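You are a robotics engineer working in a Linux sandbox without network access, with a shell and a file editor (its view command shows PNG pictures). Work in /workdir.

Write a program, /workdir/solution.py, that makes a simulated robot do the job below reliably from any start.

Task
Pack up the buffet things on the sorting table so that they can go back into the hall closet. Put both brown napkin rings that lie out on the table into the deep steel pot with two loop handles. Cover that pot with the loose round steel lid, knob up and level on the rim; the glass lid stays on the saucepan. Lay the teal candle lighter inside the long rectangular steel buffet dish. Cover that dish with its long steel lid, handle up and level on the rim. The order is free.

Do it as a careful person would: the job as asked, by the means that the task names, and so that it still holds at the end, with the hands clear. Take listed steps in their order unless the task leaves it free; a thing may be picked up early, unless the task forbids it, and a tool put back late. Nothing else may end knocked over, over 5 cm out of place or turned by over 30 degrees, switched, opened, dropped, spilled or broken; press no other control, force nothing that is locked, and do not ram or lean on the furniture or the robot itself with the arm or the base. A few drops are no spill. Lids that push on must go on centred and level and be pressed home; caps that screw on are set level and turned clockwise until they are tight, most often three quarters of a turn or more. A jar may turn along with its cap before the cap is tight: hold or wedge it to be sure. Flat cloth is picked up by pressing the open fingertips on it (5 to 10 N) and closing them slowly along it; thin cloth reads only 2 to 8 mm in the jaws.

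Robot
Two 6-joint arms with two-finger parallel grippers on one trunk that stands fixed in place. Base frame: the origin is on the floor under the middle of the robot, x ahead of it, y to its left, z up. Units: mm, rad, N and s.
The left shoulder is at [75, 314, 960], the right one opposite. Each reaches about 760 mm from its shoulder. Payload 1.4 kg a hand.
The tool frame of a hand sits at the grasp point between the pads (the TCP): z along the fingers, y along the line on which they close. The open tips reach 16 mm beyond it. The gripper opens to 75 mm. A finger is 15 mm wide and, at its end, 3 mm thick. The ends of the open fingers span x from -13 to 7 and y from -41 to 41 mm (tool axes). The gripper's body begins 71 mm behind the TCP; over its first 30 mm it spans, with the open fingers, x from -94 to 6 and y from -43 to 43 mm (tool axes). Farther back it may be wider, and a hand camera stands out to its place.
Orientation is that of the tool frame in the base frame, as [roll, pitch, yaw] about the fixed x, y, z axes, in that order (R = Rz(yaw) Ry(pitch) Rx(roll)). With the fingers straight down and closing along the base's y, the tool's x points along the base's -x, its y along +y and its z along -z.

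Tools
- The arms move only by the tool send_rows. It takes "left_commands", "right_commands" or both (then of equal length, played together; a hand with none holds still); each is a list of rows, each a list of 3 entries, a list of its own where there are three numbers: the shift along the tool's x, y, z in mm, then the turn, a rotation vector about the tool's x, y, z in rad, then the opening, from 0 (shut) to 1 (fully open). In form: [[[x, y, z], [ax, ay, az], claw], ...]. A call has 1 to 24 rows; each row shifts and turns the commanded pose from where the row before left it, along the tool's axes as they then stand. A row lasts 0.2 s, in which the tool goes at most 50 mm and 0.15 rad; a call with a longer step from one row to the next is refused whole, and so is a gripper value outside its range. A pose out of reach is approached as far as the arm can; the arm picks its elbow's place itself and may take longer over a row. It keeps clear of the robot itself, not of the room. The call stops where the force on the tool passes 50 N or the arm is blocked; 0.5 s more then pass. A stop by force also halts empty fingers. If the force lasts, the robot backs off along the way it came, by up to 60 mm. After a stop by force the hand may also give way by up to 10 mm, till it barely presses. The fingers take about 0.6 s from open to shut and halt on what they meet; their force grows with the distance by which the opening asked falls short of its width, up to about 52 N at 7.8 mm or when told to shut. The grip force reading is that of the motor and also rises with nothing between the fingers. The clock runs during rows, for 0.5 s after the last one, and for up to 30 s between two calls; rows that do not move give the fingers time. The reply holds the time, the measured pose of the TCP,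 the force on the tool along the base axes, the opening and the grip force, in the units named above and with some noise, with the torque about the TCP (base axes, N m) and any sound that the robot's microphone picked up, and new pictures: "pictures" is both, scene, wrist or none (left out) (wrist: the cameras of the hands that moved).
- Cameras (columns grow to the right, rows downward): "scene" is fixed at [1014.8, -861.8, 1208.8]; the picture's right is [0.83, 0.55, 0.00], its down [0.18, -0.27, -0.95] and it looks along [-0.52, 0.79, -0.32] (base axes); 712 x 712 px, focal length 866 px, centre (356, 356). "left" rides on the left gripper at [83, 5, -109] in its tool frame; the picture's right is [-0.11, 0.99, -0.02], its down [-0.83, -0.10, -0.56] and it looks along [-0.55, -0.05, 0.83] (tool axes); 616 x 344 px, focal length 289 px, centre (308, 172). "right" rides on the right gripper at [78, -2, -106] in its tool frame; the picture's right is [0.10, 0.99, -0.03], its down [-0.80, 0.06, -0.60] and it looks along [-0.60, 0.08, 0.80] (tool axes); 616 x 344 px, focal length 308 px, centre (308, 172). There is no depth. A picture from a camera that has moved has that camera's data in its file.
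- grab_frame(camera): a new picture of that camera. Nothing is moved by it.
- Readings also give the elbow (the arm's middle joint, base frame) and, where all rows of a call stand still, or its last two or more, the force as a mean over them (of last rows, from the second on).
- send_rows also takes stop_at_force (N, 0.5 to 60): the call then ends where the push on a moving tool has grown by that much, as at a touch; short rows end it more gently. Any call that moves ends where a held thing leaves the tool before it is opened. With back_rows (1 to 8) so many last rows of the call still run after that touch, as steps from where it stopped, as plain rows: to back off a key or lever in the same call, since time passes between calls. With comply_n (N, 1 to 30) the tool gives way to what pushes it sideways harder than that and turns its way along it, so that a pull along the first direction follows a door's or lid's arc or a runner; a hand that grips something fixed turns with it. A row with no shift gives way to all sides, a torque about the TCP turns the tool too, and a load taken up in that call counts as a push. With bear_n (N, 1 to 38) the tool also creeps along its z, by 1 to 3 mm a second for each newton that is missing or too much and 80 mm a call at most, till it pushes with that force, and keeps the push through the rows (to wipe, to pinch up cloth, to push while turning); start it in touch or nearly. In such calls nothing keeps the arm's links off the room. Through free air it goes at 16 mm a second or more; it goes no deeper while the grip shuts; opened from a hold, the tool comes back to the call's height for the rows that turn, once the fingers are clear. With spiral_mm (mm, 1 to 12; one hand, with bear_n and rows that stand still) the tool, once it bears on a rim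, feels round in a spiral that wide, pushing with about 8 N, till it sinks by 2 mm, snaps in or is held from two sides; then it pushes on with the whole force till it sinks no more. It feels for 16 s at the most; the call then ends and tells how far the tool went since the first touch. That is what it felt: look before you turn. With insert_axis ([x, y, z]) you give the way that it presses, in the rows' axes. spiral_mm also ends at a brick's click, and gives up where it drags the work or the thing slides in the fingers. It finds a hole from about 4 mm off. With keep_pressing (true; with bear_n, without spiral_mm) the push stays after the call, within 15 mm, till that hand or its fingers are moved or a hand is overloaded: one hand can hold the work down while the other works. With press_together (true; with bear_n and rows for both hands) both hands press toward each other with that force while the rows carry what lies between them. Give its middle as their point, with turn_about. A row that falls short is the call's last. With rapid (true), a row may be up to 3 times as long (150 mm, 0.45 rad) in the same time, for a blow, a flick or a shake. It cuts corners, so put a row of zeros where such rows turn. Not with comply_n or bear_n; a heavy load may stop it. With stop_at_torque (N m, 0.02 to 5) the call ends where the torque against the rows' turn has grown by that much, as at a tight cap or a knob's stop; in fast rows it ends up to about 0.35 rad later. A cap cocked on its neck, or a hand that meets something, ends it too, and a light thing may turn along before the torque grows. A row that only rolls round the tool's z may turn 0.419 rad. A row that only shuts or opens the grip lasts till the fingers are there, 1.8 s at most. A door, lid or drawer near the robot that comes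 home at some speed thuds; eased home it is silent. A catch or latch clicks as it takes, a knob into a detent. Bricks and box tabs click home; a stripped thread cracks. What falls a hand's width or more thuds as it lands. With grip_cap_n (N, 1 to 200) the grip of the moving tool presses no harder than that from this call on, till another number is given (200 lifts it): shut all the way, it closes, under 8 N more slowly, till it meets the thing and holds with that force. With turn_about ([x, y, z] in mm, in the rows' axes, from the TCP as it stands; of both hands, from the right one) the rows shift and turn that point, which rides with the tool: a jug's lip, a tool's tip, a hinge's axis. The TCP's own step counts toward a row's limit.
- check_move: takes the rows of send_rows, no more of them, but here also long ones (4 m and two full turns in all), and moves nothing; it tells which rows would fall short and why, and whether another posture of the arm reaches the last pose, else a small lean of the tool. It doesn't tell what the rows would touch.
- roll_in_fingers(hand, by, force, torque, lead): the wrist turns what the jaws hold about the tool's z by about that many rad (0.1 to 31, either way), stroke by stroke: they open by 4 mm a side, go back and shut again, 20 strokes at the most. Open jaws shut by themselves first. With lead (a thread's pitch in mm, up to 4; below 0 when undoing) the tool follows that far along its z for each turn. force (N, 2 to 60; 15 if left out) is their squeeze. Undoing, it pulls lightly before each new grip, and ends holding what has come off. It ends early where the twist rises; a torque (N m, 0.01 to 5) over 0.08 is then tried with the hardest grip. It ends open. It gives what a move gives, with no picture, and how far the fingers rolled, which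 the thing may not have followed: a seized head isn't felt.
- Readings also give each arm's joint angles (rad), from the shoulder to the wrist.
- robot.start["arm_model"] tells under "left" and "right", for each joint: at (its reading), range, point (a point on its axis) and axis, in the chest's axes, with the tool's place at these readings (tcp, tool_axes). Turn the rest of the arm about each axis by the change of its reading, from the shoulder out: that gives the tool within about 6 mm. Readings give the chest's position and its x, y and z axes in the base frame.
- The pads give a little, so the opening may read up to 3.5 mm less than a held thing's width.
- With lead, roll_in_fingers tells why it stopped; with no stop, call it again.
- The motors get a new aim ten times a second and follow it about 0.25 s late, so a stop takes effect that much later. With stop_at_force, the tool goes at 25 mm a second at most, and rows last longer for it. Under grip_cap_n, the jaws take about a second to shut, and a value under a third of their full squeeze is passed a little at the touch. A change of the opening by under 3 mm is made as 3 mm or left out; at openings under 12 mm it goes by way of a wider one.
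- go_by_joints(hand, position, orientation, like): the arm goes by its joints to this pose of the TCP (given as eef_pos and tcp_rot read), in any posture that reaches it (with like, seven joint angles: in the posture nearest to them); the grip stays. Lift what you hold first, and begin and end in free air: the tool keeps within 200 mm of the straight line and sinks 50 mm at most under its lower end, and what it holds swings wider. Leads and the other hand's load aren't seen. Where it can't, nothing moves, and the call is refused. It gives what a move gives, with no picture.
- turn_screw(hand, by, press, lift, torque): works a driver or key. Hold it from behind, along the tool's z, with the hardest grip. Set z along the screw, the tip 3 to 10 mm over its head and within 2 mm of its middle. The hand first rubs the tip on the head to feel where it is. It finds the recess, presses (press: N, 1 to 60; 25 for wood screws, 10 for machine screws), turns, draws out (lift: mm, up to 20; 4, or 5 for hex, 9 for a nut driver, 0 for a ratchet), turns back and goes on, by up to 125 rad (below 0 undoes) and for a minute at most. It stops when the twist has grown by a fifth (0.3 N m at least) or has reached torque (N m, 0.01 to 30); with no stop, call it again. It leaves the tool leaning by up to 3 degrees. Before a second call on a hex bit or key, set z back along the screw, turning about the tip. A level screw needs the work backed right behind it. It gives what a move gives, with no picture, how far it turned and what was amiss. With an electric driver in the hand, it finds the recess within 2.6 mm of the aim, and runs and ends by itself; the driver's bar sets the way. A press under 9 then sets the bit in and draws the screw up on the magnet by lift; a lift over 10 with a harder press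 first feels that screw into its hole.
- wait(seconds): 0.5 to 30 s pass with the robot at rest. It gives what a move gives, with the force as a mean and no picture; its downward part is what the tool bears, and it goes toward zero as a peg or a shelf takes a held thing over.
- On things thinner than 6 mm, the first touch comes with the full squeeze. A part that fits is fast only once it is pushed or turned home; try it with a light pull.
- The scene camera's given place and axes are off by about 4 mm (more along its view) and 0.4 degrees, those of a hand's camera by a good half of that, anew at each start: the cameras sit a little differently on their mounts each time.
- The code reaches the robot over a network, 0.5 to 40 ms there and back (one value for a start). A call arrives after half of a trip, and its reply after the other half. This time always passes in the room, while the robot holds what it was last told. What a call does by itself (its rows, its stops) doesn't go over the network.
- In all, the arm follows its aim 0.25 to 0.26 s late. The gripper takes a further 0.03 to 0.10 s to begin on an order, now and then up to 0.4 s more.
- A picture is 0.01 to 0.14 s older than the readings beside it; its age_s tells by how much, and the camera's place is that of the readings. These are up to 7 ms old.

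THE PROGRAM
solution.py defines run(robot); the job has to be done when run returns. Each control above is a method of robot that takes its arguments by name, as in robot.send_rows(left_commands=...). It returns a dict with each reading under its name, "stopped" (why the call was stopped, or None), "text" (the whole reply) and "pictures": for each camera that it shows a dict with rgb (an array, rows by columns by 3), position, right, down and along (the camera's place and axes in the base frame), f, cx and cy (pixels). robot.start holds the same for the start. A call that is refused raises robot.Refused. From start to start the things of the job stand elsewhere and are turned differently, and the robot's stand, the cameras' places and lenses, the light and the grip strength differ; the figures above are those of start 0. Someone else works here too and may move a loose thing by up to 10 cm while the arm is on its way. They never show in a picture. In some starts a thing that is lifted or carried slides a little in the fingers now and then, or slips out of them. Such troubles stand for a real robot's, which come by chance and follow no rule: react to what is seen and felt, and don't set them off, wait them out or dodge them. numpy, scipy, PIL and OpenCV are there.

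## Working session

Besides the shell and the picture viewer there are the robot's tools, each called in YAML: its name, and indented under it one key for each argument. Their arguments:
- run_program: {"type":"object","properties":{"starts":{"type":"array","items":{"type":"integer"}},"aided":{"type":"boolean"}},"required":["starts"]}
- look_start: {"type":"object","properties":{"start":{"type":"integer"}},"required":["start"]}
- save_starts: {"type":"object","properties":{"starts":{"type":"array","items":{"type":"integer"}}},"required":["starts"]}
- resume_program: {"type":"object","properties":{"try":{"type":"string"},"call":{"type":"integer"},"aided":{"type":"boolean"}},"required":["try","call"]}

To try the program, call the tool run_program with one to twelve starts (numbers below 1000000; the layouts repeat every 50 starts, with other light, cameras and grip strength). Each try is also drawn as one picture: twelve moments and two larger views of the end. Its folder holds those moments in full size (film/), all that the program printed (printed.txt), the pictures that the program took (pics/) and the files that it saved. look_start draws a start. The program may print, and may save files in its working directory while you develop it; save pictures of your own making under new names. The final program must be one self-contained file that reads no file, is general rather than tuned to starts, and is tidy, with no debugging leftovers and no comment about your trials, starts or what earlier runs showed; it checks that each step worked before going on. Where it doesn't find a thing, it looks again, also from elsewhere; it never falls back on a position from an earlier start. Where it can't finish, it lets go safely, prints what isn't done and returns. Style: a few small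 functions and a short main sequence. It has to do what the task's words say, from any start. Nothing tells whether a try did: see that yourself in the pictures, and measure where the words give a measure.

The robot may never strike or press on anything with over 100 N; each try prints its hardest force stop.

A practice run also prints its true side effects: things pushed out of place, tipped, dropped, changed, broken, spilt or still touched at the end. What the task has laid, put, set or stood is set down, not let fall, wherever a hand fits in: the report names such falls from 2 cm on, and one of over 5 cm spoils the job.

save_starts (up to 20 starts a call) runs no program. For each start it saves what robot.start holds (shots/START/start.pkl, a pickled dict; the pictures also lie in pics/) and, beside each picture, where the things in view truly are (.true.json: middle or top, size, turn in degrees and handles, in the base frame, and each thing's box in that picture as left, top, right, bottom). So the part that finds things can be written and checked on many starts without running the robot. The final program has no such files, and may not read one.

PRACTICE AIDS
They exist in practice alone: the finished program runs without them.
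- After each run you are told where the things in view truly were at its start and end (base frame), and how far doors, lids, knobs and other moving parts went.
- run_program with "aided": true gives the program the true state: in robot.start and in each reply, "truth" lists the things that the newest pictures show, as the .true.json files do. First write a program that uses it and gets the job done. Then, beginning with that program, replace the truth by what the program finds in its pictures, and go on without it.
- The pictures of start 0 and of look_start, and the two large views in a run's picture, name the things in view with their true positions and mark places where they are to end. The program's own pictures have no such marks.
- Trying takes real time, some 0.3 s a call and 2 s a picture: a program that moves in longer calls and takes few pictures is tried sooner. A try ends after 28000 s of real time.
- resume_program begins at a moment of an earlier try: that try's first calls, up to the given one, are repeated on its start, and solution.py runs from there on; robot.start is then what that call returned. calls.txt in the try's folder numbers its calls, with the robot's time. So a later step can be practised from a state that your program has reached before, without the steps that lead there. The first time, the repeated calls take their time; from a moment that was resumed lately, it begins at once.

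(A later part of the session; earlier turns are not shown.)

```bash
cd /workdir && ls && wc -l src/*.py && cat dev/build.sh && cat src/p1.py
```

```text
dev
pics
runs
shots
solution.py
src
src_v1
src_v2
src_v3
start0
  213 src/p1.py
  399 src/p2.py
  286 src/p3.py
  266 src/p4.py
 1164 total
cd /workdir; cat src/p1.py src/p2.py src/p3.py src/p4.py dev/logger.py > solution.py; python -c "import ast;ast.parse(open('solution.py').read())"
"""Packs the buffet things: rings into the pot, lighter into the dish, a lid on each.

The things are found by matching their outlines in the pictures. One Kalman filter holds their
poses together with the errors of the joints and cameras. Grips and paths are searched for reach
and clearance, and every step is checked by sight. Units: mm and rad; poses are 4x4 matrices.
"""
import contextlib
import copy
import itertools
from dataclasses import dataclass

import cv2
import numpy as np
from numpy.linalg import inv, norm
from scipy.spatial.transform import Rotation

DEG = np.pi / 180
RNG = np.random.default_rng(0)


# ---------------------------------------------------------------- geometry

def rigid(x=0, y=0, z=0, rx=0, ry=0, rz=0):
    """The pose with this shift and rotation vector; arrays give a stack of poses."""
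    v = np.stack(np.broadcast_arrays(x, y, z, rx, ry, rz), -1).astype(float)
    pose = np.zeros(v.shape[:-1] + (4, 4))
    turn = Rotation.from_rotvec(v[..., 3:].reshape(-1, 3)).as_matrix()
    pose[..., :3, :3] = turn.reshape(v.shape[:-1] + (3, 3))
    pose[..., :3, 3], pose[..., 3, 3] = v[..., :3], 1
    return pose


def between(a, b):
    """Shift and rotation vector that lead from pose a to pose b, in the axes of a."""
    step = inv(a) @ b
    turn = Rotation.from_matrix(step[..., :3, :3].reshape(-1, 3, 3)).as_rotvec()
    return np.concatenate([step[..., :3, 3], turn.reshape(step.shape[:-2] + (3,))], -1)


def turned(pose, vectors):
    return vectors @ np.swapaxes(pose[..., :3, :3], -1, -2)


def placed(pose, points):
    return turned(pose, points) + pose[..., None, :3, 3]


def unit(v):
    return v / (np.sqrt((v * v).sum(-1, keepdims=True)) + 1e-9)


def ramp(values, start, end):
    return ((values - start) / (end - start)).clip(0, 1)


def heading(pose):
    return np.arctan2(pose[..., 1, 0], pose[..., 0, 0])


def grid(xs, ys, zs):
    return np.stack(np.meshgrid(xs, ys, zs), -1).reshape(-1, 3).astype(float)


def search(cost, count, size):
    """The choices from -1 to 1 that cost least, and that cost: the best of random ones are bred."""
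    tries = RNG.uniform(-1, 1, (4 * size, count))
    for spread in (0.3, 0.2, 0.12, 0.07, 0.04, 0.02, 0):
        costs = cost(tries.T)
        best = tries[np.argsort(costs)[:size // 12]]
        tries = np.vstack([best, RNG.normal(best.repeat(11, 0), spread).clip(-1, 1)])
    return best[0], costs.min()


# ---------------------------------------------------------------- the robot's build

SIDE = {"left": 1, "right": -1}
ROOT = {hand: np.array([60.0, 300.0 * side, 960.0]) for hand, side in SIDE.items()}
FLANGE_TO_TOOL = rigid(ry=np.pi) @ rigid(44, 0, 166.3)
UPPER_ARM, FOREARM, FOREARM_BEND = 264, np.hypot(245, 60), np.arctan2(60, 245)
JOINT_RANGE = np.array([[-2.5, -1.53, 0.03, -1.53, -1.53, -2.05], [2.5, 2.05, 3.05, 1.53, 1.53, 2.05]])
STIFFNESS = np.array([80, 80, 80, 10, 10, 10])  # N m per rad
OPEN = 75.0


def forward(hand, joints):
    swing, shoulder, elbow, pitch, tilt, roll = np.moveaxis(joints, -1, 0)
    return (rigid(*ROOT[hand], rz=swing) @ rigid(20, ry=shoulder) @ rigid(z=UPPER_ARM, ry=elbow - np.pi / 2)
            @ rigid(245, 0, 60, ry=pitch - np.pi / 2) @ rigid(z=-74, rx=tilt) @ rigid(rz=roll) @ FLANGE_TO_TOOL)


def inverse(hand, pose):
    """Joint angles for tool poses, and how much reach is to spare (about mm, below 0 if none)."""
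    flange = pose @ inv(FLANGE_TO_TOOL)
    x, y, z = np.moveaxis(flange[..., :3, 3] - ROOT[hand], -1, 0)
    swing = np.arctan2(y, x)
    m = rigid(rz=-swing) @ flange
    pitch, tilt = np.arctan2(m[..., 0, 2], m[..., 2, 2]), -np.arcsin(m[..., 1, 2].clip(-1, 1))
    roll = np.arctan2(m[..., 1, 0], m[..., 1, 1])
    out, up = np.hypot(x, y) - 20 + 74 * np.sin(pitch), z + 74 * np.cos(pitch)
    span = np.hypot(out, up)
    fold = np.arccos(((span ** 2 - UPPER_ARM ** 2 - FOREARM ** 2) / (2 * UPPER_ARM * FOREARM)).clip(-1, 1))
    shoulder = np.arctan2(out, up) - np.arctan2(FOREARM * np.sin(fold), UPPER_ARM + FOREARM * np.cos(fold))
    elbow = fold + FOREARM_BEND
    joints = np.stack([swing, shoulder, elbow, pitch + np.pi - shoulder - elbow, tilt, roll], -1)
    to_stop = np.minimum(joints - JOINT_RANGE[0], JOINT_RANGE[1] - joints).min(-1)
    return joints, np.minimum(UPPER_ARM + FOREARM - span, 100 * (to_stop - 0.05))


def feasible(joints):
    """The nearest joint angles that are in range, with the elbow not quite stretched."""
    return (joints + max(0, FOREARM_BEND + 0.24 - joints[2]) * np.array([0, -0.5, 1, -0.5, 0, 0])).clip(*JOINT_RANGE)


def sag(hand, joints):
    """How far the joints must be aimed off to hold up one newton."""
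    return (forward(hand, joints + 1e-3 * np.eye(6)) - forward(hand, joints))[:, 2, 3] / STIFFNESS


def hand_parts(opening):
    """Points on the convex parts of a hand, in its tool frame: fingers, body, wrist and camera."""
    sections = [(16, -5, 3), (6, -15, 5), (-8, -28, 8), (-20, -41, 13), (-33, -57, 21),
                (-46, -92, 27), (-66, -92, 27)]
    fingers = [np.vstack([grid(np.linspace(front, 7, 3), side * (opening / 2 + np.array([0, thick])), z)
                          for z, front, thick in sections]) for side in (1, -1)]
    body = grid(np.linspace(-94, 6, 5), [-43, 0, 43], [-62, -82])
    wrist = grid([-74, -44, -14], [-30, 30], [-82, -260])
    camera = np.vstack([grid(np.arange(10, 80, 8), 0, -113), grid([78, 90, 102], [-20, 20], [-105, -130])])
    return fingers + [body, wrist, camera]


# ---------------------------------------------------------------- the things' shapes

def loop(a, b, r, z, n, bulge=0, at=(0, 0)):
    """Edge points (place, direction, bulge) at distance r round a level rectangle of half sides a, b."""
    angles = np.linspace(0, np.pi / 2, 90) + np.arange(4)[:, None] * np.pi / 2
    corners = np.array([[a, b], [-a, b], [-a, -b], [a, -b]])[:, None]
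    line = (corners + r * np.stack([np.cos(angles), np.sin(angles)], -1)).reshape(-1, 2)
    way = np.r_[0, np.cumsum(norm(np.roll(line, -1, 0) - line, axis=1))]
    x, y, angle = (np.interp((np.arange(n) + 0.5) / n * way[-1], way, v) for v in
                   (np.r_[line[:, 0], line[0, 0]], np.r_[line[:, 1], line[0, 1]], np.r_[angles.ravel(), 2 * np.pi]))
    return np.stack(np.broadcast_arrays(x + at[0], y + at[1], z, -np.sin(angle), np.cos(angle), 0, bulge), -1)


def rod(start, end, radius, n):
    """Edge points on both flanks of a cylinder."""
    along = unit(np.subtract(end, start))
    return np.array([[*p, *(sign * along), radius] for sign in (1, -1) for p in np.linspace(start, end, n)])


@dataclass(eq=False)
class Shape:
    """A kind of thing, in a frame at the middle of its foot."""
    edges: np.ndarray   # see loop and rod
    face: np.ndarray    # points that show its colour
    colour: str
    solids: list        # (x, y, a, b, inner r, outer r, top): upright walls round rectangles
    size_doubt: float = 0.005
    roughness: float = 0.4

    def __post_init__(self):
        self.handles = self.edges[self.edges[:, 6] > 0]
        self.foot = np.vstack([loop(a, b, r, 0, int(4 + (a + b + r) / 8), at=(x, y))[:, :3]
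                               for x, y, a, b, _, r, _ in self.solids])
        self.foot = self.foot[self.distance(self.foot + [0, 0, 1], filled=True) > -1]

    def distance(self, points, filled=False):
        """How far points lie outside the shape, or outside its filled ground plan; below 0 inside."""
        px, py, pz = np.moveaxis(points, -1, 0)
        gaps = []
        for x, y, a, b, inner, outer, top in self.solids:
            r = np.sqrt((abs(px - x) - a).clip(0) ** 2 + (abs(py - y) - b).clip(0) ** 2)
            gaps.append(r - outer if filled else np.maximum.reduce([inner - r, r - outer, pz - top, -pz - 3]))
        return np.minimum.reduce(gaps)


FULL = -99
RING = Shape(
    np.vstack([loop(0, 0, 22.5, 27, 16), loop(0, 0, 22, 0.5, 16), rod((0, 0, 6), (0, 0, 22), 23.2, 3)]),
    np.vstack([loop(0, 0, 19, 23, 8), loop(0, 0, 19, 10, 8)])[:, :3], "brown",
    [(0, 0, 0, 0, 19, 23.5, 28)], size_doubt=0.05, roughness=0.8)
ON_ITS_SIDE = rigid(z=23, rx=90 * DEG) @ rigid(z=-14)
ROLLED_RING = Shape(
    np.hstack([placed(ON_ITS_SIDE, RING.edges[:, :3]), turned(ON_ITS_SIDE, RING.edges[:, 3:6]), RING.edges[:, 6:]]),
    placed(ON_ITS_SIDE, RING.face), "brown",
    [(0, 0, 21, 12, FULL, 2, 32), (0, 0, 11, 12, FULL, 2, 42)], size_doubt=0.05, roughness=1.5)
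POT = Shape(
    np.vstack([loop(0, 0, 83, 121, 36), loop(0, 0, 75.5, 121.5, 36), rod((0, 0, 20), (0, 0, 95), 76, 5)]
              + [rod((s * 108, -15, 108), (s * 108, 15, 108), 4, 3) for s in (1, -1)]
              + [rod((s * 86, y, 108), (s * 98, y, 108), 4, 2) for s in (1, -1) for y in (28.5, -28.5)]),
    loop(0, 0, 62, 121, 16)[:, :3], "steel",
    [(0, 0, 0, 0, 74, 82, 122), (0, 0, 0, 0, FULL, 74, 3)] + [(s * 96, 0, 12, 28, FULL, 5, 112) for s in (1, -1)])
POT_LID = Shape(
    np.vstack([loop(0, 0, 83, 4.7, 48), loop(0, 0, 10.5, 45, 14, bulge=6)]),
    loop(0, 0, 70, 8, 16)[:, :3], "steel",
    [(0, 0, 0, 0, FULL, 83, 6), (0, 0, 0, 0, FULL, 50, 14), (0, 0, 0, 0, FULL, 16.5, 52)])
DISH = Shape(
    np.vstack([loop(117.5, 43.2, 45, 64, 64), loop(117.5, 43.2, 31.5, 64, 48), loop(119.7, 44.8, 18.5, 2, 32)]),
    loop(117, 43, 25, 64, 16)[:, :3], "steel",
    [(0, 0, 117.5, 43, 29, 45, 64), (0, 0, 117.5, 43, 22, 30, 30), (0, 0, 117.5, 43, FULL, 22, 3)])
DISH_LID = Shape(
    np.vstack([loop(117, 42.7, 45.5, 1, 72), rod((-38, 0, 70), (38, 0, 70), 4.5, 9)]
              + [rod((x, 0, 48), (x, 0, 60), 4.5, 3) for x in (50, -50)]),
    loop(100, 30, 10, 42, 16)[:, :3], "steel",
    [(0, 0, 117, 43, FULL, 45, 2), (0, 0, 117, 43, FULL, 28, 22), (0, 0, 117, 43, FULL, 12, 42),
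     (0, 0, 50, 0, FULL, 5, 75)])
LIGHTER = Shape(
    np.vstack([loop(41, 3.5, 0.5, 9, 28, bulge=8.5), rod((60, 3.5, 8.5), (174, 3.5, 8.5), 3.5, 8),
               rod((-41.5, 5, 9), (-41.5, -5, 9), 8.5, 3)[:3], rod((12, -36, 9), (38, -36, 9), 1.8, 4)]),
    grid([-42, -30, -18, -6, 6, 16, 42], [-3, 3], 16), "teal",
    [(0, 0, 47, 8, FULL, 4, 20), (115, 3, 60, 0, FULL, 4, 13), (25, -26, 22, 10, FULL, 3, 13)], roughness=2.5)
SHAPES = {"pot": [POT], "pot lid": [POT_LID], "ring 1": [RING, ROLLED_RING], "ring 2": [RING, ROLLED_RING],
          "dish": [DISH], "dish lid": [DISH_LID], "lighter": [LIGHTER]}
CONTAINER = {"ring 1": "pot", "ring 2": "pot", "lighter": "dish", "dish lid": "dish", "pot lid": "pot"}
```

```bash
cd /workdir && cat src/p2.py
```

```text
# ---------------------------------------------------------------- matching shapes in a picture

@dataclass
class Eye:
    """Where a picture was taken from; the pose of a hand's camera is in the tool's frame."""
    camera: str
    pose: np.ndarray
    joints: np.ndarray


class Picture:
    """A picture made ready for matching. Poses here are in the camera's frame."""
    DIRECTIONS = 12

    def __init__(self, eye, data, scale=1):
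        self.eye, self.f, self.centre = eye, scale * data["f"], scale * np.array([data["cx"], data["cy"]])
        rgb = cv2.resize(np.asarray(data["rgb"], np.float32), None, None, scale, scale, cv2.INTER_AREA)
        self.rgb = cv2.GaussianBlur(rgb, (0, 0), 0.8)
        self.size = np.array(self.rgb.shape[1::-1])
        self.tones = self.rgb @ np.float32([[0.33, 0.33, 0.33], [1.5, 0, -1.5], [2, -2, 0]]).T
        self.light = cv2.GaussianBlur(self.tones[..., 0], (0, 0), 3) + 20
        self.clear = np.pad(np.ones(self.size[::-1] - 6, np.uint8), 3)
        self.edges, self.colours = self.edge_maps(), self.colour_maps()
        self.half = Picture(eye, data, 0.5) if scale == 1 else None

    def edge_maps(self):
        """Per direction, how surely an edge runs at a pixel: sharp, and spread for searching."""
        gx, gy = (cv2.Sobel(self.tones, -1, *d) / (8 * self.light[..., None]) for d in ((1, 0), (0, 1)))
        xx, xy, yy = ((a * b).sum(2) for a, b in ((gx, gx), (gx, gy), (gy, gy)))
        total = xx + yy + 1e-9
        strength = total / (total + 0.018 ** 2) * np.sqrt(total / cv2.dilate(total, np.ones((3, 3))))
        angles = np.arange(self.DIRECTIONS) * np.pi / self.DIRECTIONS
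        sharp = [(strength * ((c * c * xx + 2 * c * s * xy + s * s * yy) / total) ** 4).astype(np.float32)
                 for c, s in zip(np.cos(angles), np.sin(angles))]
        return np.array(sharp), np.array([cv2.blur(cv2.dilate(m, np.ones((5, 5))), (5, 5)) for m in sharp])

    def colour_maps(self):
        """How much each pixel looks like steel, a ring or the lighter, judged against the table's wood."""
        log = np.log(self.rgb + 4)
        tint = np.dstack([log.mean(2), log[..., 0] - log[..., 2], log[..., 0] - log[..., 1]])
        warm = tint[(tint[..., 1] > 0.2) & (tint[..., 1] < 1.3)]
        warmth = warm[:, 0] + np.log(warm[:, 1])
        wood = np.median(warm[warmth >= np.quantile(warmth, 0.6)], 0) if len(warm) else 0
        bright, yellow, red = np.moveaxis(tint - wood, 2, 0)
        brown = ramp(bright, -0.25, -0.6) * ramp(red + 0.3 * yellow, -0.1, 0.02)
        return {"steel": ramp(yellow, -0.06, -0.2) * (red > -0.5), "teal": ramp(red, -0.17, -0.4) * (red < 0.45 * yellow),
                "brown": np.maximum(brown, 0.7 * ramp(bright, -1.3, -1.7))}

    def pixels(self, points):
        return points[..., :2] / points[..., 2:].clip(1) * self.f + self.centre

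    def cells(self, points):
        u = self.pixels(points).clip(0, self.size - 1).astype(int)
        return u[..., 1], u[..., 0]

    def cover(self, points):
        """Leaves out what lies behind a convex body."""
        if points[:, 2].min() > 20:
            outline = cv2.convexHull(self.pixels(points).astype(np.int32))
            cv2.fillConvexPoly(self.clear, outline, 0)
            cv2.polylines(self.clear, [outline], True, 0, 7)

    def outline(self, edges, pose):
        """Where edge points appear, and the normals of the outline there."""
        points = placed(pose, edges[:, :3])
        normals = unit(np.cross(points, turned(pose, edges[:, 3:6])))
        return points + normals * edges[:, 6:], normals

    def edge_fit(self, edges, poses, spread=0, hidden_weight=0.05):
        """How well the picture's edges bear out each pose, from 0 to 1."""
        points, normals = self.outline(edges, poses)
        bins = np.rint(np.arctan2(normals[..., 1], normals[..., 0]) / np.pi * self.DIRECTIONS).astype(int)
        cells = self.cells(points)
        seen, found = self.clear[cells], self.edges[spread][(bins % self.DIRECTIONS, *cells)]
        return (found * seen).mean(-1) / (hidden_weight + (1 - hidden_weight) * seen.mean(-1))

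    def colour_fit(self, shape, poses):
        """How well the picture's colours bear out each pose, from 0.25 to 1."""
        cells = self.cells(placed(poses, shape.face))
        seen = self.clear[cells]
        return 1 - 0.75 * ((1 - self.colours[shape.colour][cells]) * seen).sum(-1) / (seen.sum(-1) + 0.1)

    def trust(self, shape, pose):
        """How far an edge fit at this pose counts, going by the colour and by how much shows."""
        shown = self.clear[self.cells(placed(pose, shape.edges[:, :3]))].mean()
        return self.colour_fit(shape, pose) * (0.6 + 0.4 * shown)

    def edge_offsets(self, pixels, normals, reach):
        """How far along its normal the likeliest edge lies from each pixel, and whether there is one."""
        steps = np.arange(-reach - 1, reach + 1.01, 0.25)
        at = (pixels[:, None] + normals[:, None] * steps[:, None] - 0.5).astype(np.float32)
        tones, light = (cv2.remap(m, at, None, cv2.INTER_LINEAR, borderMode=cv2.BORDER_REPLICATE)
                        for m in (self.tones, self.light))
        slope = norm(tones[:, 6:] - tones[:, :-6], axis=2) / light[:, 3:-3]
        inner, steps = slope[:, 1:-1], steps[4:-4]
        peaks = (inner >= slope[:, 2:]) & (inner > slope[:, :-2])
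        worth = peaks * inner / (inner + 0.15) * np.exp(-(steps / reach) ** 2)
        return steps[worth.argmax(1)], worth.max(1) > 0.13

    def align(self, edges, expected, doubt, pose, reaches):
        """Draws a pose onto the picture's edges. Returns it with the information gained."""
        nudges, prior, information = rigid(*np.eye(6) * 1e-4), inv(doubt), np.zeros((6, 6))
        for reach in reaches:
            points, normals = self.outline(edges, pose)
            pixels, normals = self.pixels(points), unit(normals[:, :2])
            offsets, found = self.edge_offsets(pixels, normals, reach)
            weights = found * self.clear[self.cells(points)] / (1 + (3 * offsets / reach) ** 2) / 1.5
            slopes = ((self.pixels(self.outline(edges, pose @ nudges)[0]) - pixels) * normals).sum(2) / 1e-4
            information = slopes * weights @ slopes.T
            pull = slopes * weights @ offsets - prior @ between(expected, pose)
            pose = pose @ rigid(*np.linalg.solve(information + prior, pull))
        return pose, information

    def candidates(self, shape, edges, poses, count):
        """Indices of the poses that fit best and differ from each other."""
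        chunks = np.array_split(poses.astype(np.float32), len(poses) // 4000 + 1)
        scores = np.concatenate([self.edge_fit(edges.astype(np.float32), chunk, 1, 0.3) * self.colour_fit(shape, chunk)
                                 for chunk in chunks])
        order = np.argsort(-scores)[:60 * count]
        marks, chosen = np.sort(self.pixels(placed(poses[order], edges[:, :3])), axis=1), []
        while len(order) and len(chosen) < count:
            chosen.append(order[0])
            apart = norm(marks - marks[0], axis=2).mean(1) > 3
            order, marks = order[apart], marks[apart]
        return chosen

    def match(self, shape, edges, expected, doubt):
        """The best fit near an expected pose, sought widely and then narrowly: edge fit, pose and information."""
        best = 0, expected, np.zeros((6, 6))
        for width, reaches in ((1.6, (6, 4, 3, 2, 2)), (0.8, (4, 3, 2, 2))):
            slips = RNG.standard_normal((1500, 6)) * RNG.uniform(0, width, (1500, 1))
            poses = best[1] @ rigid(*np.linalg.cholesky(inv(inv(doubt) + best[2] / 3000)) @ slips.T)
            for start in [best[1], *poses[self.candidates(shape, edges, poses, 3)]]:
                pose, information = self.align(edges, expected, doubt, start, reaches)
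                best = max(best, (self.edge_fit(edges, pose), pose, information), key=lambda fit: fit[0])
        return best


# ---------------------------------------------------------------- what the robot believes

JOINT_ERROR = np.array([1, 1.5, 1.5, 2, 2, 3.5]) * DEG
JOINT_PLAY = np.array([0.2, 0.25, 0.3, 0.4, 0.4, 0.5]) * DEG
CAMERA_ERROR = np.array([3, 3, 6, 0.4 * DEG, 0.4 * DEG, 0.4 * DEG])
MATCH_ERROR = np.array([1, 1, 1, 0.5 * DEG, 0.5 * DEG, 0.3 * DEG])
LYING = np.array([20, 20, 0.5, 0.1 * DEG, 0.1 * DEG, 8 * DEG])
ASKEW = np.array([20, 20, 15, 6 * DEG, 6 * DEG, 8 * DEG])
NUDGE = np.array([1.5, 1.5, 0, 0, 0, 0.5 * DEG])
SLIP = np.array([0.5, 0.5, 0.5, 0.5 * DEG, 0.5 * DEG, 0.3 * DEG])
FAINT, SURE, PLAIN = 0.36, 0.45, 0.56     # grades of how well a thing shows
FAR = 40


@dataclass
class Find:
    """A thing that a picture seems to show."""
    score: float
    name: str
    shape: Shape
    eye: Eye
    seeming: np.ndarray     # its pose in the camera's frame
    spread: np.ndarray


class World:
    """A Kalman filter over the things' poses, the table's height and the robot's own errors."""

    def __init__(self):
        spreads = {"table": [12], "scene camera": CAMERA_ERROR}
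        for hand in SIDE:
            spreads |= {hand: JOINT_ERROR, hand + " play": JOINT_PLAY, hand + " camera": 0.55 * CAMERA_ERROR}
        self.shapes = {name: shapes[0] for name, shapes in SHAPES.items()}
        for name, shape in self.shapes.items():
            spreads |= {name: LYING, name + " size": [shape.size_doubt]}
        ends = np.cumsum([len(s) for s in spreads.values()])
        self.slot = {key: slice(end - len(s), end) for (key, s), end in zip(spreads.items(), ends)}
        self.state = np.zeros(ends[-1])
        self.doubt = np.diag(np.concatenate(list(spreads.values())) ** 2)
        self.things = {}    # name: (the table, hand or thing that carries it, pose on that)
        self.lost = set(SHAPES)
        self.joints, self.opening = {}, {}

    def twin(self):
        """A copy to try an assumption on."""
        twin = copy.copy(self)
        vars(twin).update({key: value.copy() for key, value in vars(self).items()})
        return twin

    def read(self, reply):
        """Takes the arms' readings; the farther a joint has gone, the less is known of its play."""
        for hand in SIDE:
            turn = Rotation.from_euler("xyz", reply[hand + "_tcp_rot"]).as_rotvec()
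            joints = inverse(hand, rigid(*reply[hand + "_eef_pos"], *turn))[0]
            gone = norm(joints - self.joints.get(hand, joints))
            self.forget(hand + " play", JOINT_PLAY, keep=np.exp(-gone))
            self.joints[hand], self.opening[hand] = joints, reply[hand + "_opening"]

    def forget(self, key, spread, keep=0.0):
        slot = self.slot[key]
        self.state[slot] *= keep
        self.doubt[slot] *= keep
        self.doubt[:, slot] *= keep
        self.doubt[slot, slot] += (1 - keep ** 2) * np.diag(np.square(spread))

    def loosen(self, name, spread):
        self.doubt[self.slot[name], self.slot[name]] += np.diag(np.square(spread))

    def put(self, name, carrier, pose, spread):
        """From now on the thing is thought to be at about this pose and to go with its carrier."""
        TRACE("put", self, name, carrier, pose, spread)  #DEV
        self.things[name] = carrier, inv(self.pose(carrier)) @ pose
        self.forget(name, spread)
        self.lost.discard(name)

    def known(self, *carriers):
        """The things whose place is known; if carriers are given, those on them."""
        return [name for name, (carrier, _) in self.things.items()
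                if not {name, carrier} & self.lost and (carrier in carriers or not carriers)]

    def posture(self, hand, state=None):
        """The true joint angles of an arm."""
        state = self.state if state is None else state
        return self.joints[hand] + state[..., self.slot[hand]] + state[..., self.slot[hand + " play"]]

    def pose(self, key, state=None):
        """The true pose of the table, a hand's tool or a thing."""
        own = (self.state if state is None else state).T[self.slot[key]]
        if key == "table":
            return rigid(z=800 + own[0])
        if key in SIDE:
            return forward(key, self.posture(key, state))
        carrier, pose = self.things[key]
        return self.pose(carrier, state) @ pose @ rigid(*own)

    def camera(self, eye, state=None):
        hand, pose = eye.camera, eye.pose
        if hand in SIDE:
            pose = forward(hand, eye.joints + self.posture(hand, state) - self.joints[hand]) @ pose
        return pose @ rigid(*(self.state if state is None else state).T[self.slot[eye.camera + " camera"]])

    def predict(self, eye, name):
        """Where the thing's nominal shape should seem to be, the slopes of that, and its covariance."""
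        states = self.state + 1e-4 * np.eye(len(self.state) + 1, len(self.state))
        poses = inv(self.camera(eye, states)) @ self.pose(name, states)
        poses[:, :3, 3] /= 1 + states[:, self.slot[name + " size"]]
        slopes, noise = between(poses[-1], poses[:-1]).T / 1e-4, self.shapes[name].roughness * MATCH_ERROR
        return poses[-1], slopes, slopes @ self.doubt @ slopes.T + np.diag(noise ** 2)

    def gap(self, points, but=()):
        """How far points lie from the known things, up to FAR."""
        gaps = np.full(points.shape[:-1], FAR, np.float32)
        x, y, z = np.moveaxis(points, -1, 0).astype(np.float32, order="C")
        for name in set(self.known()) - set(but):
            pose, shape = self.pose(name), self.shapes[name]
            outline = placed(pose, np.vstack([shape.foot, shape.edges[:, :3]])).astype(np.float32)
            low, high = outline.min(0) - FAR, outline.max(0) + FAR
            near = np.nonzero((x > low[0]) & (x < high[0]) & (y > low[1]) & (y < high[1]) & (z < high[2]))
            gaps[near] = np.minimum(gaps[near], shape.distance(placed(inv(pose), points[near])))
        return gaps

    def has_room(self, name):
        """Whether a thing lies clear of the others."""
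        core = np.vstack([self.shapes[name].foot * share + [0, 0, 6] for share in (0.3, 0.8)])
        for other in set(self.known()) - {name, *self.known(name)}:
            local = placed(inv(self.pose(other)) @ self.pose(name), core)
            inside = self.shapes[other].distance(local, filled=CONTAINER.get(name) != other) < 0
            if (inside & (abs(local[:, 2]) < 20)).any():
                return False
        return True

    def picture(self, camera, data):
        """A picture with the hands left out."""
        pose = np.eye(4)
        pose[:3] = np.column_stack([data[key] for key in ("right", "down", "along", "position")])
        if camera in SIDE:
            pose = inv(forward(camera, self.joints[camera])) @ pose
        picture = Picture(Eye(camera, pose, self.joints.get(camera)), data)
        for hand in SIDE:
            for part in hand_parts(self.opening[hand]):
                for version in (picture, picture.half):
                    version.cover(placed(inv(self.camera(picture.eye)) @ self.pose(hand), part))
        return picture

    def unhidden(self, picture, name):
        """The thing's edge points that no thing hides and that aren't seen end on."""
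        shape, pose, camera = self.shapes[name], self.pose(name), self.camera(picture.eye)
        points = placed(camera, picture.outline(shape.edges, inv(camera) @ pose)[0])
        rays = unit(camera[:3, 3] - points)
        samples = points[:, None] + rays[:, None] * np.arange(4, 260, 4)[:, None]
        own = shape.distance(placed(inv(pose), samples)).min(1) + 2.5 * (shape.edges[:, 6] > 0)
        end_on = abs((rays * turned(pose, shape.edges[:, 3:6])).sum(1)) > 0.975
        return shape.edges[(np.minimum(self.gap(samples, but=[name]).min(1), own) > 0) & ~end_on]

    def observe(self, picture, name, learn=True):
        """Looks for a thing where it should be: how well it shows, and its pose. None if out of sight.

        A match counts for less the wider it was sought and the farther it lies from what was expected.
        """
        shape, edges = self.shapes[name], self.unhidden(picture, name)
        expected, slopes, doubt = self.predict(picture.eye, name)
        if picture.clear[picture.cells(placed(expected, edges[:, :3]))].sum() < max(0.2 * len(shape.edges), 15):
            return None, None
        version = picture.half if expected[2, 3] < 200 else picture
        fit, pose, information = version.match(shape, edges, expected, doubt)
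        step, width = between(expected, pose), np.diag(self.doubt)[self.slot[name]][0] / LYING[0] ** 2
        if shape.colour == "teal":
            fit *= min(1, 2 * picture.colour_fit(shape, pose))
        TRACE("observe", self, picture, name, edges, expected, pose, fit, step @ inv(doubt) @ step, learn)  #DEV
        fit -= 0.1 * min(1, width) + 0.01 * max(0, step @ inv(doubt) @ step - 8)
        if learn and fit >= SURE:
            gain = self.doubt @ slopes.T @ inv(doubt)
            self.state += gain @ step
            self.doubt -= gain @ (doubt - inv(inv(doubt) + information)) @ gain.T
        return fit, pose

    def measure(self, pictures, name):
        """Learns a thing's pose in the way that suits all pictures best; tells how well each camera shows it."""
        trials = []
        for looseness, first in itertools.product((1, 6), range(len(pictures))):
            twin = self.twin()
            twin.loosen(name, looseness * (NUDGE if name in self.known("table") else SLIP))
            fits = {p.eye.camera: twin.observe(p, name)[0] for p in pictures[first:] + pictures[:first]}
            fits = {camera: fit for camera, fit in fits.items() if fit is not None}
            trials.append((sum(max(fit, SURE) for fit in fits.values()) - 0.01 * looseness, fits, twin))
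            if min(fits.values(), default=1) > 0.62:
                break
        _, fits, twin = max(trials, key=lambda trial: trial[0])
        TRACE("measure", name, {c: round(float(f), 2) for c, f in fits.items()}, twin, [round(float(t[0]), 2) for t in trials])  #DEV
        self.state, self.doubt = twin.state, twin.doubt
        return fits

    def found_pose(self, find):
        """Where a find puts its thing: flat on the table, unless it may lie askew."""
        camera = self.camera(find.eye)
        ray = turned(camera, find.seeming[:3, 3])
        place = camera[:3, 3] + ray * (self.pose("table") - camera)[2, 3] / ray[2]
        return camera @ find.seeming if find.spread is ASKEW else rigid(*place, rz=heading(camera @ find.seeming))

    def accept(self, find):
        """Puts a thing where a find shows it, and tells whether there is room for it."""
        self.shapes[find.name] = find.shape
        self.put(find.name, "table", self.found_pose(find), find.spread)
        return self.has_room(find.name)

    def discover(self, picture, name, shape, guesses, spread=LYING, count=4):
        """The best finds of a thing among guessed poses on the table."""
        pixels = picture.pixels(placed(inv(self.camera(picture.eye)) @ self.pose("table"), guesses[:, :3, 3]))
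        guesses = guesses[((pixels > 0) & (pixels < picture.size)).all(1)]
        states = RNG.multivariate_normal(self.state, self.doubt, 200, method="eigh")
        views = inv(self.camera(picture.eye, states)) @ self.pose("table", states)
        seeming = views[np.arange(len(guesses)) % 200] @ guesses
        coarse = picture.half if shape.colour == "steel" else picture
        twin, finds, spins = self.twin(), [], rigid(rz=np.arange(0, 180 if shape is POT else 1, 6) * DEG)
        for i in coarse.candidates(shape, shape.edges[::2], seeming, count) if len(guesses) else []:
            find = Find(1, name, shape, picture.eye, seeming[i], spread)
            for _ in range(2):
                twin.accept(find)
                fit, pose = twin.observe(picture, name, learn=False)
                if fit is None or fit < 0.22:
                    break
                find.score = fit * picture.trust(shape, pose)
                find.seeming = pose @ spins[picture.edge_fit(shape.edges, pose @ spins, 0, 0.3).argmax()]
            else:
                finds += [find] if find.score > FAINT and twin.accept(find) else []
        return finds

    def discover_askew(self, picture, name, start):
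        """The best finds of a thing that fell from this pose over the table, onto or against others."""
        shape, view = self.shapes[name], inv(self.camera(picture.eye)) @ self.pose("table")

        def poses(u):
            x, y, rx, ry, turn = u[1:] * abs(u[1:]) * [[170], [170], [0.9], [0.9], [0.8]]
            place = start[:3, 3:] + [x, y, start[2, 3] * (u[0] - 1) / 2]
            return rigid(*place, rx, ry) @ rigid(rz=heading(start) + turn)

        def cost(u):
            seeming = view @ poses(u)
            fits = [picture.half.edge_fit(edges, seeming, 1, 0.3) for edges in (shape.edges[::2], shape.handles)]
            return -fits[0] * fits[1] * picture.colour_fit(shape, seeming)

        return [find for _ in range(10)
                for find in self.discover(picture, name, shape, poses(search(cost, 6, 1200)[0][:, None]), ASKEW)]

    def has_moved(self, picture, name):
        """If a thing on the table shows better somewhere near than in its place, it is put there."""
        shape, old = self.shapes[name], self.pose(name)
        fit, pose = self.observe(picture, name, learn=False)
        if fit is None or fit > 0.72:
            return False
        here = Find(fit * picture.trust(shape, pose), name, shape, picture.eye, pose, LYING)
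        x, y, turn = RNG.uniform(-1, 1, (3, 8000)) * [[112], [112], [0.38]]
        guesses = rigid(old[0, 3] + x, old[1, 3] + y, rz=heading(old) + turn)
        best = max([here, *self.discover(picture, name, shape, guesses, count=3)], key=lambda find: find.score)
        old, new = (placed(pose, shape.edges[:, :3])
                    for pose in (self.found_pose(here) if fit >= SURE else old, self.found_pose(best)))
        apart = norm(old[:, None] - new, axis=2).min(1).max() > 15
        best is here or TRACE("better", picture.eye.camera, name, round(here.score, 2), round(best.score, 2), apart)  #DEV
        return best is not here and best.score > 0.42 and apart and self.accept(best)
```

```bash
cd /workdir && cat src/p3.py
```

```text
# ---------------------------------------------------------------- planning

def leaning(sideways, forwards):
    """A tool that points down, but for these leans in degrees."""
    return rigid(rx=sideways * DEG) @ rigid(ry=np.pi - forwards * DEG)


@dataclass
class Handling:
    """How a thing is put away. Grips and seats turn choices from -1 to 1 into poses."""
    width: float        # between the pads
    opening: float      # of the fingers as they come down
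    weight: float       # in N, roughly
    level: float        # the height in its container at which it comes to rest
    grips: callable     # the tool on the thing
    seats: callable     # the thing on that level


HANDLING = {
    RING: Handling(
        6, 38, 0, 3,
        lambda u: (rigid(rz=np.pi * u[0]) @ rigid(6 * u[2], 21 * np.sign(u[1]), 18)
                   @ leaning(6 * u[3], 20 + 22 * u[4]) @ rigid(2, 0, -8)),
        lambda u: (rigid(48 * u[1], 48 * u[2], 9 * np.hypot(u[3], u[4]) + 6 * u[5].clip(0), rz=np.pi * u[0])
                   @ rigid(rx=0.38 * u[3], ry=0.38 * u[4]))),
    ROLLED_RING: Handling(
        28, 54, 0, 3,
        lambda u: rigid(z=23, rz=np.pi * (u[0] > 0)) @ leaning(20 * u[3], 15 + 27 * u[4]) @ rigid(2, 0, -12),
        lambda u: (rigid(48 * u[1], 48 * u[2], 23 + 5 * abs(u[3]) + 6 * u[5].clip(0), rz=np.pi * u[0])
                   @ rigid(rx=0.38 * u[3], ry=0.8 * u[4]) @ rigid(z=-23))),
    LIGHTER: Handling(
        22, 42, 0.5, 3,
        lambda u: (rigid(np.where(u[1] < 0.5, -24, 72) + 6 * u[2], 3 * (u[1] >= 0.5), 10, rz=np.pi * (u[0] > 0))
                   @ leaning(20 * u[3], 15 + 27 * u[4]) @ rigid(0, 0, -9)),
        lambda u: rigid(np.where(u[0] > 0, 63, -63) + 12 * u[2], 35 * u[1], rz=np.pi * (u[0] > 0) + 0.2 * u[3])),
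    DISH_LID: Handling(
        10, 42, 3.8, 65,
        lambda u: rigid(4 * u[2], 0, 70, rz=np.pi * (u[0] > 0)) @ leaning(20 * u[3], 15 + 27 * u[4]) @ rigid(6, 0, -2),
        lambda u: rigid(rz=np.pi * (u[0] > 0))),
    POT_LID: Handling(
        33, 65, 2, 122,
        lambda u: rigid(z=45, rz=np.pi * u[0]) @ leaning(4 * u[3], 20 + 22 * u[4]) @ rigid(5, 0, -3),
        lambda u: rigid(rz=np.pi * u[0])),
}
REST = np.array([0, -0.2, 1.6, 1.4, 0, 0])
WATCHING = np.array([0, -0.3, 1.7, 1.12, 0, 0])
LINE_OF_SIGHT = np.linspace([20, 0, -27], [82, 0, -108], 12)


class Planner:
    """Weighs poses by reach and clearance. The way from the robot to each thing is taken as free."""

    def __init__(self, world):
        self.world, self.unknown = world, np.ones((200, 200), np.uint8)
        self.note_free(grid([-300, 380], [-700, 700], 0))

    @staticmethod
    def cells(points):
        return (points[..., :2] / 10 + 100).clip(0, 199).astype(np.int32)

    def note_free(self, points):
        way = np.vstack([points, grid(0, [-600, 600], 0)])
        cv2.fillConvexPoly(self.unknown, cv2.convexHull(self.cells(way)), 0)
        self.astray = 10 * cv2.distanceTransform(self.unknown, cv2.DIST_L2, 5)

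    def crowding(self, points, but=()):
        """The cost of sets of points for coming near the things, the table and unknown ground."""
        height = points[..., 2] - self.world.pose("table")[2, 3]
        column, row = np.moveaxis(self.cells(points), -1, 0)
        from_unknown = np.maximum(35 - self.astray[row, column] / 4, height - 230).clip(8)
        gaps = (self.world.gap(points, but), height + 10, from_unknown)
        return sum(np.exp((10 - gap.min(-1).clip(-20)) / 4) for gap in gaps)

    def strain(self, hand, poses, opening, but=()):
        """The cost of tool poses for lack of reach and of room."""
        spare = inverse(hand, poses)[1]
        return ((12 - spare).clip(0) / 5) ** 2 + self.crowding(placed(poses, np.vstack(hand_parts(opening))), but)

    def cramping(self, name, seats):
        """The cost of seats inside a container; a ring keeps away from the other, or leaves it room."""
        world, cost = self.world, 0
        if "ring" in name:
            others = [other for other in world.known("pot") if other != name]
            avoided, wanted = (others[0], 62) if others else ("pot", 44)
            cost = ((wanted - norm(seats[:, :2, 3] - world.pose(avoided)[:2, 3], axis=1)).clip(0) / 4) ** 2
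        return cost + 0.5 * self.crowding(placed(rigid(z=20) @ seats, world.shapes[name].foot), [name])

    def transfer(self, hand, name):
        """The best grip (unless the thing is held already) and seat."""
        world, handling, held = self.world, HANDLING[self.world.shapes[name]], name in self.world.known(hand)
        thing, container, tool = (world.pose(key) for key in (name, CONTAINER[name], hand))

        def grips(u):
            return inv(thing) @ tool if held else handling.grips(u[6:])

        def cost(u):
            seats = container @ rigid(z=handling.level) @ handling.seats(u)
            total = 0.3 * (u[[3, 4, 5, 8, 9, 10]] ** 2).sum(0) + (0 if "lid" in name else self.cramping(name, seats))
            for height, weight in ((0, 1), (30, 0.5)):
                total += weight * self.strain(hand, rigid(z=height) @ seats @ grips(u), handling.width + 8, [name])
                if not held:
                    tools = rigid(z=height) @ thing @ grips(u)
                    total += weight * self.strain(hand, tools, handling.opening, [name] * (name == "lighter"))
                    total += weight * self.crowding(placed(tools, LINE_OF_SIGHT), [name])
            return total

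        u, least = search(cost, 11, 360 if held else 1200)
        TRACE("transfer", name, round(least, 1))  #DEV
        return grips(u), handling.seats(u)

    def route(self, hand, goal, opening):
        """Postures along a clear way to a posture, by two points in between; a load stays over the table."""
        world, start, load = self.world, self.world.posture(hand), self.world.known(hand)
        held = [placed(inv(world.pose(hand)) @ world.pose(name), world.shapes[name].foot) for name in load]
        body = np.vstack(hand_parts(opening) + held).astype(np.float32)
        table_edge = min(forward(hand, end)[0, 3] for end in (start, goal)) if load else -np.inf

        def ways(u):
            corners, lack = [np.tile(start, (u.shape[1], 1))], 0
            for share, (along, x, y, z, lean) in ((0.2, u[:5]), (0.8, u[5:])):
                pose = forward(hand, start + (goal - start) * (share + 0.35 * along[:, None]).clip(0, 1))
                detour = rigid(170 * x * abs(x), 80 * y * abs(y), 170 * z * abs(z))
                joints, spare = inverse(hand, detour @ pose @ rigid(ry=0.3 * lean * abs(lean)))
                corners, lack = corners + [joints], lack + ((6 - spare).clip(0) / 3) ** 2 + 0.1 * lean ** 2
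            return np.concatenate([np.linspace(a, b, 9)[1:] for a, b in zip(corners, corners[1:] + [goal])]), lack

        def cost(u):
            joints, lack = ways(u)
            points = placed(forward(hand, np.insert(joints, 0, start, 0)).astype(np.float32), body)
            steps = norm(np.diff(points[:, :, ::30], axis=0), axis=3).mean(2)
            lack += (((table_edge - points[:, :, 0, 0]).clip(0) / 15) ** 2).mean(0)
            return lack + (steps * 0.002 + (0.3 + steps / 25) * self.crowding(points[1:], load)).sum(0)

        u, least = search(cost, 10, 120)
        TRACE("route", hand, round(least, 1))  #DEV
        return ways(u[:, None])[0][:, 0]

    def viewpoint(self, picture, points):
        """A posture, high over the things, from which the picture's camera sees the points well."""
        hand, world = picture.eye.camera, self.world

        def postures(u):
            return [0, 0.4, 1.2, 0.9, 0, 0] + u.T * [0.9, 0.8, 0.8, 0.55, 0.6, 1.8]

        def cost(u):
            poses = forward(hand, postures(u))
            eyes = poses @ picture.eye.pose
            rays = eyes[:, None, :3, 3] - points
            samples = points[:, None] + unit(rays)[:, :, None] * np.arange(40, 170, 7)[:, None]
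            seen = inner[picture.cells(placed(inv(eyes), points))] * (world.gap(samples).min(2) > 0)
            middle, too_low = rays.mean(1), (world.pose("table")[2, 3] + 200 - poses[:, 2, 3]).clip(0)
            return (self.strain(hand, rigid(z=-30) @ poses, OPEN) + too_low - 10 * seen.mean(1) - 3 * unit(middle)[:, 2]
                    + ((norm(middle, axis=1) - 300) / 150) ** 2 + 0.2 * ((postures(u) - REST) ** 2).sum(1))

        inner = cv2.erode(picture.clear, np.ones((25, 25)))
        return postures(search(cost, 6, 120)[0])


# ---------------------------------------------------------------- acting

class Mishap(Exception):
    """A step didn't go as planned."""


class Moved(Mishap):
    """A thing was seen in a new place."""


@contextlib.contextmanager
def reporting(step):
    """Prints what goes wrong in a step instead of ending the program."""
    try:
        yield
    except (Mishap, np.linalg.LinAlgError) as trouble:
        print(f"{step}: {trouble}")


class Worker:
    """Moves the hands and takes pictures, and keeps the world's state in step with them."""
    FRICTION = np.array([0.22, 0.55, 0.35, 0.28, 0.35, 0.32]) * DEG

    def __init__(self, robot):
        self.robot, self.world = robot, World()
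        self.world.read(robot.start)
        self.planner = Planner(self.world)
        self.aim, self.claw = dict(self.world.joints), dict.fromkeys(SIDE, OPEN)
        self.lead, self.lift = dict.fromkeys(SIDE, 0), dict.fromkeys(SIDE, 0)
        self.open_views = {hand: self.picture(hand) for hand in SIDE}
        self.taken_from, self.left_at = None, {}
        self.surveys, self.least_fit = 0, FAINT

    def send(self, hand, aims):
        """Commands these joint angles, a row for each; raises at a stop or if the load is gone."""
        poses = forward(hand, np.array([self.aim[hand], *aims]))
        rows = [[row[:3], row[3:], self.claw[hand] / OPEN] for row in between(poses[:-1], poses[1:]).tolist()]
        for first in range(0, len(rows), 24):
            try:
                reply = self.robot.send_rows(**{hand + "_commands": rows[first:first + 24]})
            except self.robot.Refused as refusal:
                raise Mishap(refusal) from refusal
            self.world.read(reply)
            self.aim[hand] = aims[first:first + 24][-1]
            if reply["stopped"] or "out of reach" in reply["text"]:
                self.aim[hand], self.lead[hand], self.lift[hand] = self.world.joints[hand], 0, 0
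            TRACE("sent", self, hand, reply, first + 24 >= len(rows))  #DEV
            for name in self.world.known(hand):
                if self.world.opening[hand] < 2 or "left the tool" in (reply["stopped"] or ""):
                    self.left_at[name] = self.world.pose(name)
                    self.world.lost.add(name)
                    raise Mishap(f"the {name} is not between the fingers")
            if reply["stopped"]:
                raise Mishap(reply["stopped"])

    def follow(self, hand, way, stride):
        """Goes through true postures by stride mm a row; the aim makes up for friction and load."""
        start = self.world.posture(hand)
        way = np.vstack([start] + [np.linspace(a, b, 9)[1:] for a, b in zip([start, *way], way)])
        steps = between(forward(hand, way[:-1]), forward(hand, way[1:]))
        gone = np.r_[0, np.maximum(norm(steps[:, :3], axis=1), 320 * norm(steps[:, 3:], axis=1)).cumsum()]
        paces = np.r_[0, 0.3, 0.6, np.ones(int(gone[-1] / stride)), 0.5, 0.2].cumsum()
        way = np.array([np.interp(paces / paces[-1] * gone[-1], gone, angles) for angles in way.T]).T
        weight = sum(HANDLING[self.world.shapes[name]].weight for name in self.world.known(hand))
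        aims, friction = [self.aim[hand]], self.FRICTION * (1 + 0.12 * weight)
        for step, posture in zip(np.diff(way, axis=0), way[1:]):
            lead = (self.lead[hand] + (2 * step).clip(-0.007, 0.007)).clip(-friction, friction)
            lift = (self.lift[hand] + weight * sag(hand, posture)) / 2
            aims.append(feasible(aims[-1] + step + lead - self.lead[hand] + lift - self.lift[hand]))
            self.lead[hand], self.lift[hand] = lead, lift
        self.send(hand, aims[1:])
        TRACE("  miss", np.round(self.world.pose(hand)[:3, 3] - forward(hand, way[-1])[:3, 3], 1), np.round((self.world.posture(hand) - way[-1]) / DEG, 1), "of %.0f" % gone[-1])  #DEV

    def travel(self, hand, goal, stride=36, short_by=0):
        """Goes round what is in the way to a true posture, or to short_by mm before it."""
        if norm(goal - self.world.posture(hand)) > 0.03:
            way = self.planner.route(hand, goal, self.claw[hand] or self.world.opening[hand])
            places = forward(hand, way)[:, :3, 3]
            to_go = np.maximum.accumulate(norm(places - places[-1], axis=1)[::-1])[::-1]
            if to_go[0] >= short_by:
                self.follow(hand, way[to_go >= short_by], stride)

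    def reach(self, hand, pose, within=np.inf, stride=9):
        """Goes straight to a true pose nearby, and again if the soft joints end too far off."""
        for _ in range(3):
            self.follow(hand, [inverse(hand, pose)[0]], stride)
            if norm((self.world.pose(hand) - pose)[:3, 3] * [1, 1, 0.5]) < within:
                break

    def rise(self, hand, height):
        self.reach(hand, rigid(z=height) @ self.world.pose(hand), within=8)

    def relax(self, hand):
        """Stops bearing or pressing, so that a load comes to rest on what is under it."""
        self.lead[hand] = self.lift[hand] = 0
        self.send(hand, np.linspace(self.aim[hand], feasible(self.world.joints[hand]), 5)[1:])

    def set_claw(self, hand, opening):
        self.claw[hand] = opening
        self.send(hand, [self.aim[hand]] * 3)

    def picture(self, camera):
        return self.world.picture(camera, self.robot.grab_frame(camera=camera)["pictures"][camera])

    def look(self, cameras, *needed):
        """Measures things and checks their neighbours; raises if one has moved or is gone.

        Tells whether a hand's camera saw the last of the things.
        """
        TRACE("before", self, cameras, needed)  #DEV
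        world, pictures = self.world, [self.picture(camera) for camera in cameras]
        near = [name for name in world.known("table") if norm((world.pose(name) - world.pose(needed[0]))[:2, 3]) < 280]
        for picture, name in itertools.product(pictures, near):
            if world.has_moved(picture, name):
                world.measure(pictures, name)
                print("moved", name, true_error(world, name))  #DEV
                raise Moved(f"the {name} has moved")
        for name in needed:
            carrier = world.things[name][0]
            if carrier in SHAPES:
                world.measure(pictures, carrier)
            fits = world.measure(pictures, name)
            TRACE("look", self, {name: max(fits.values(), default=0) >= SURE})  #DEV
            if carrier not in SIDE and fits.keys() & SIDE and max(fits.values()) < self.least_fit:
                raise Mishap(f"the {name} is not where it was")
        return any(fits.get(hand, 0) >= SURE for hand in SIDE)
```

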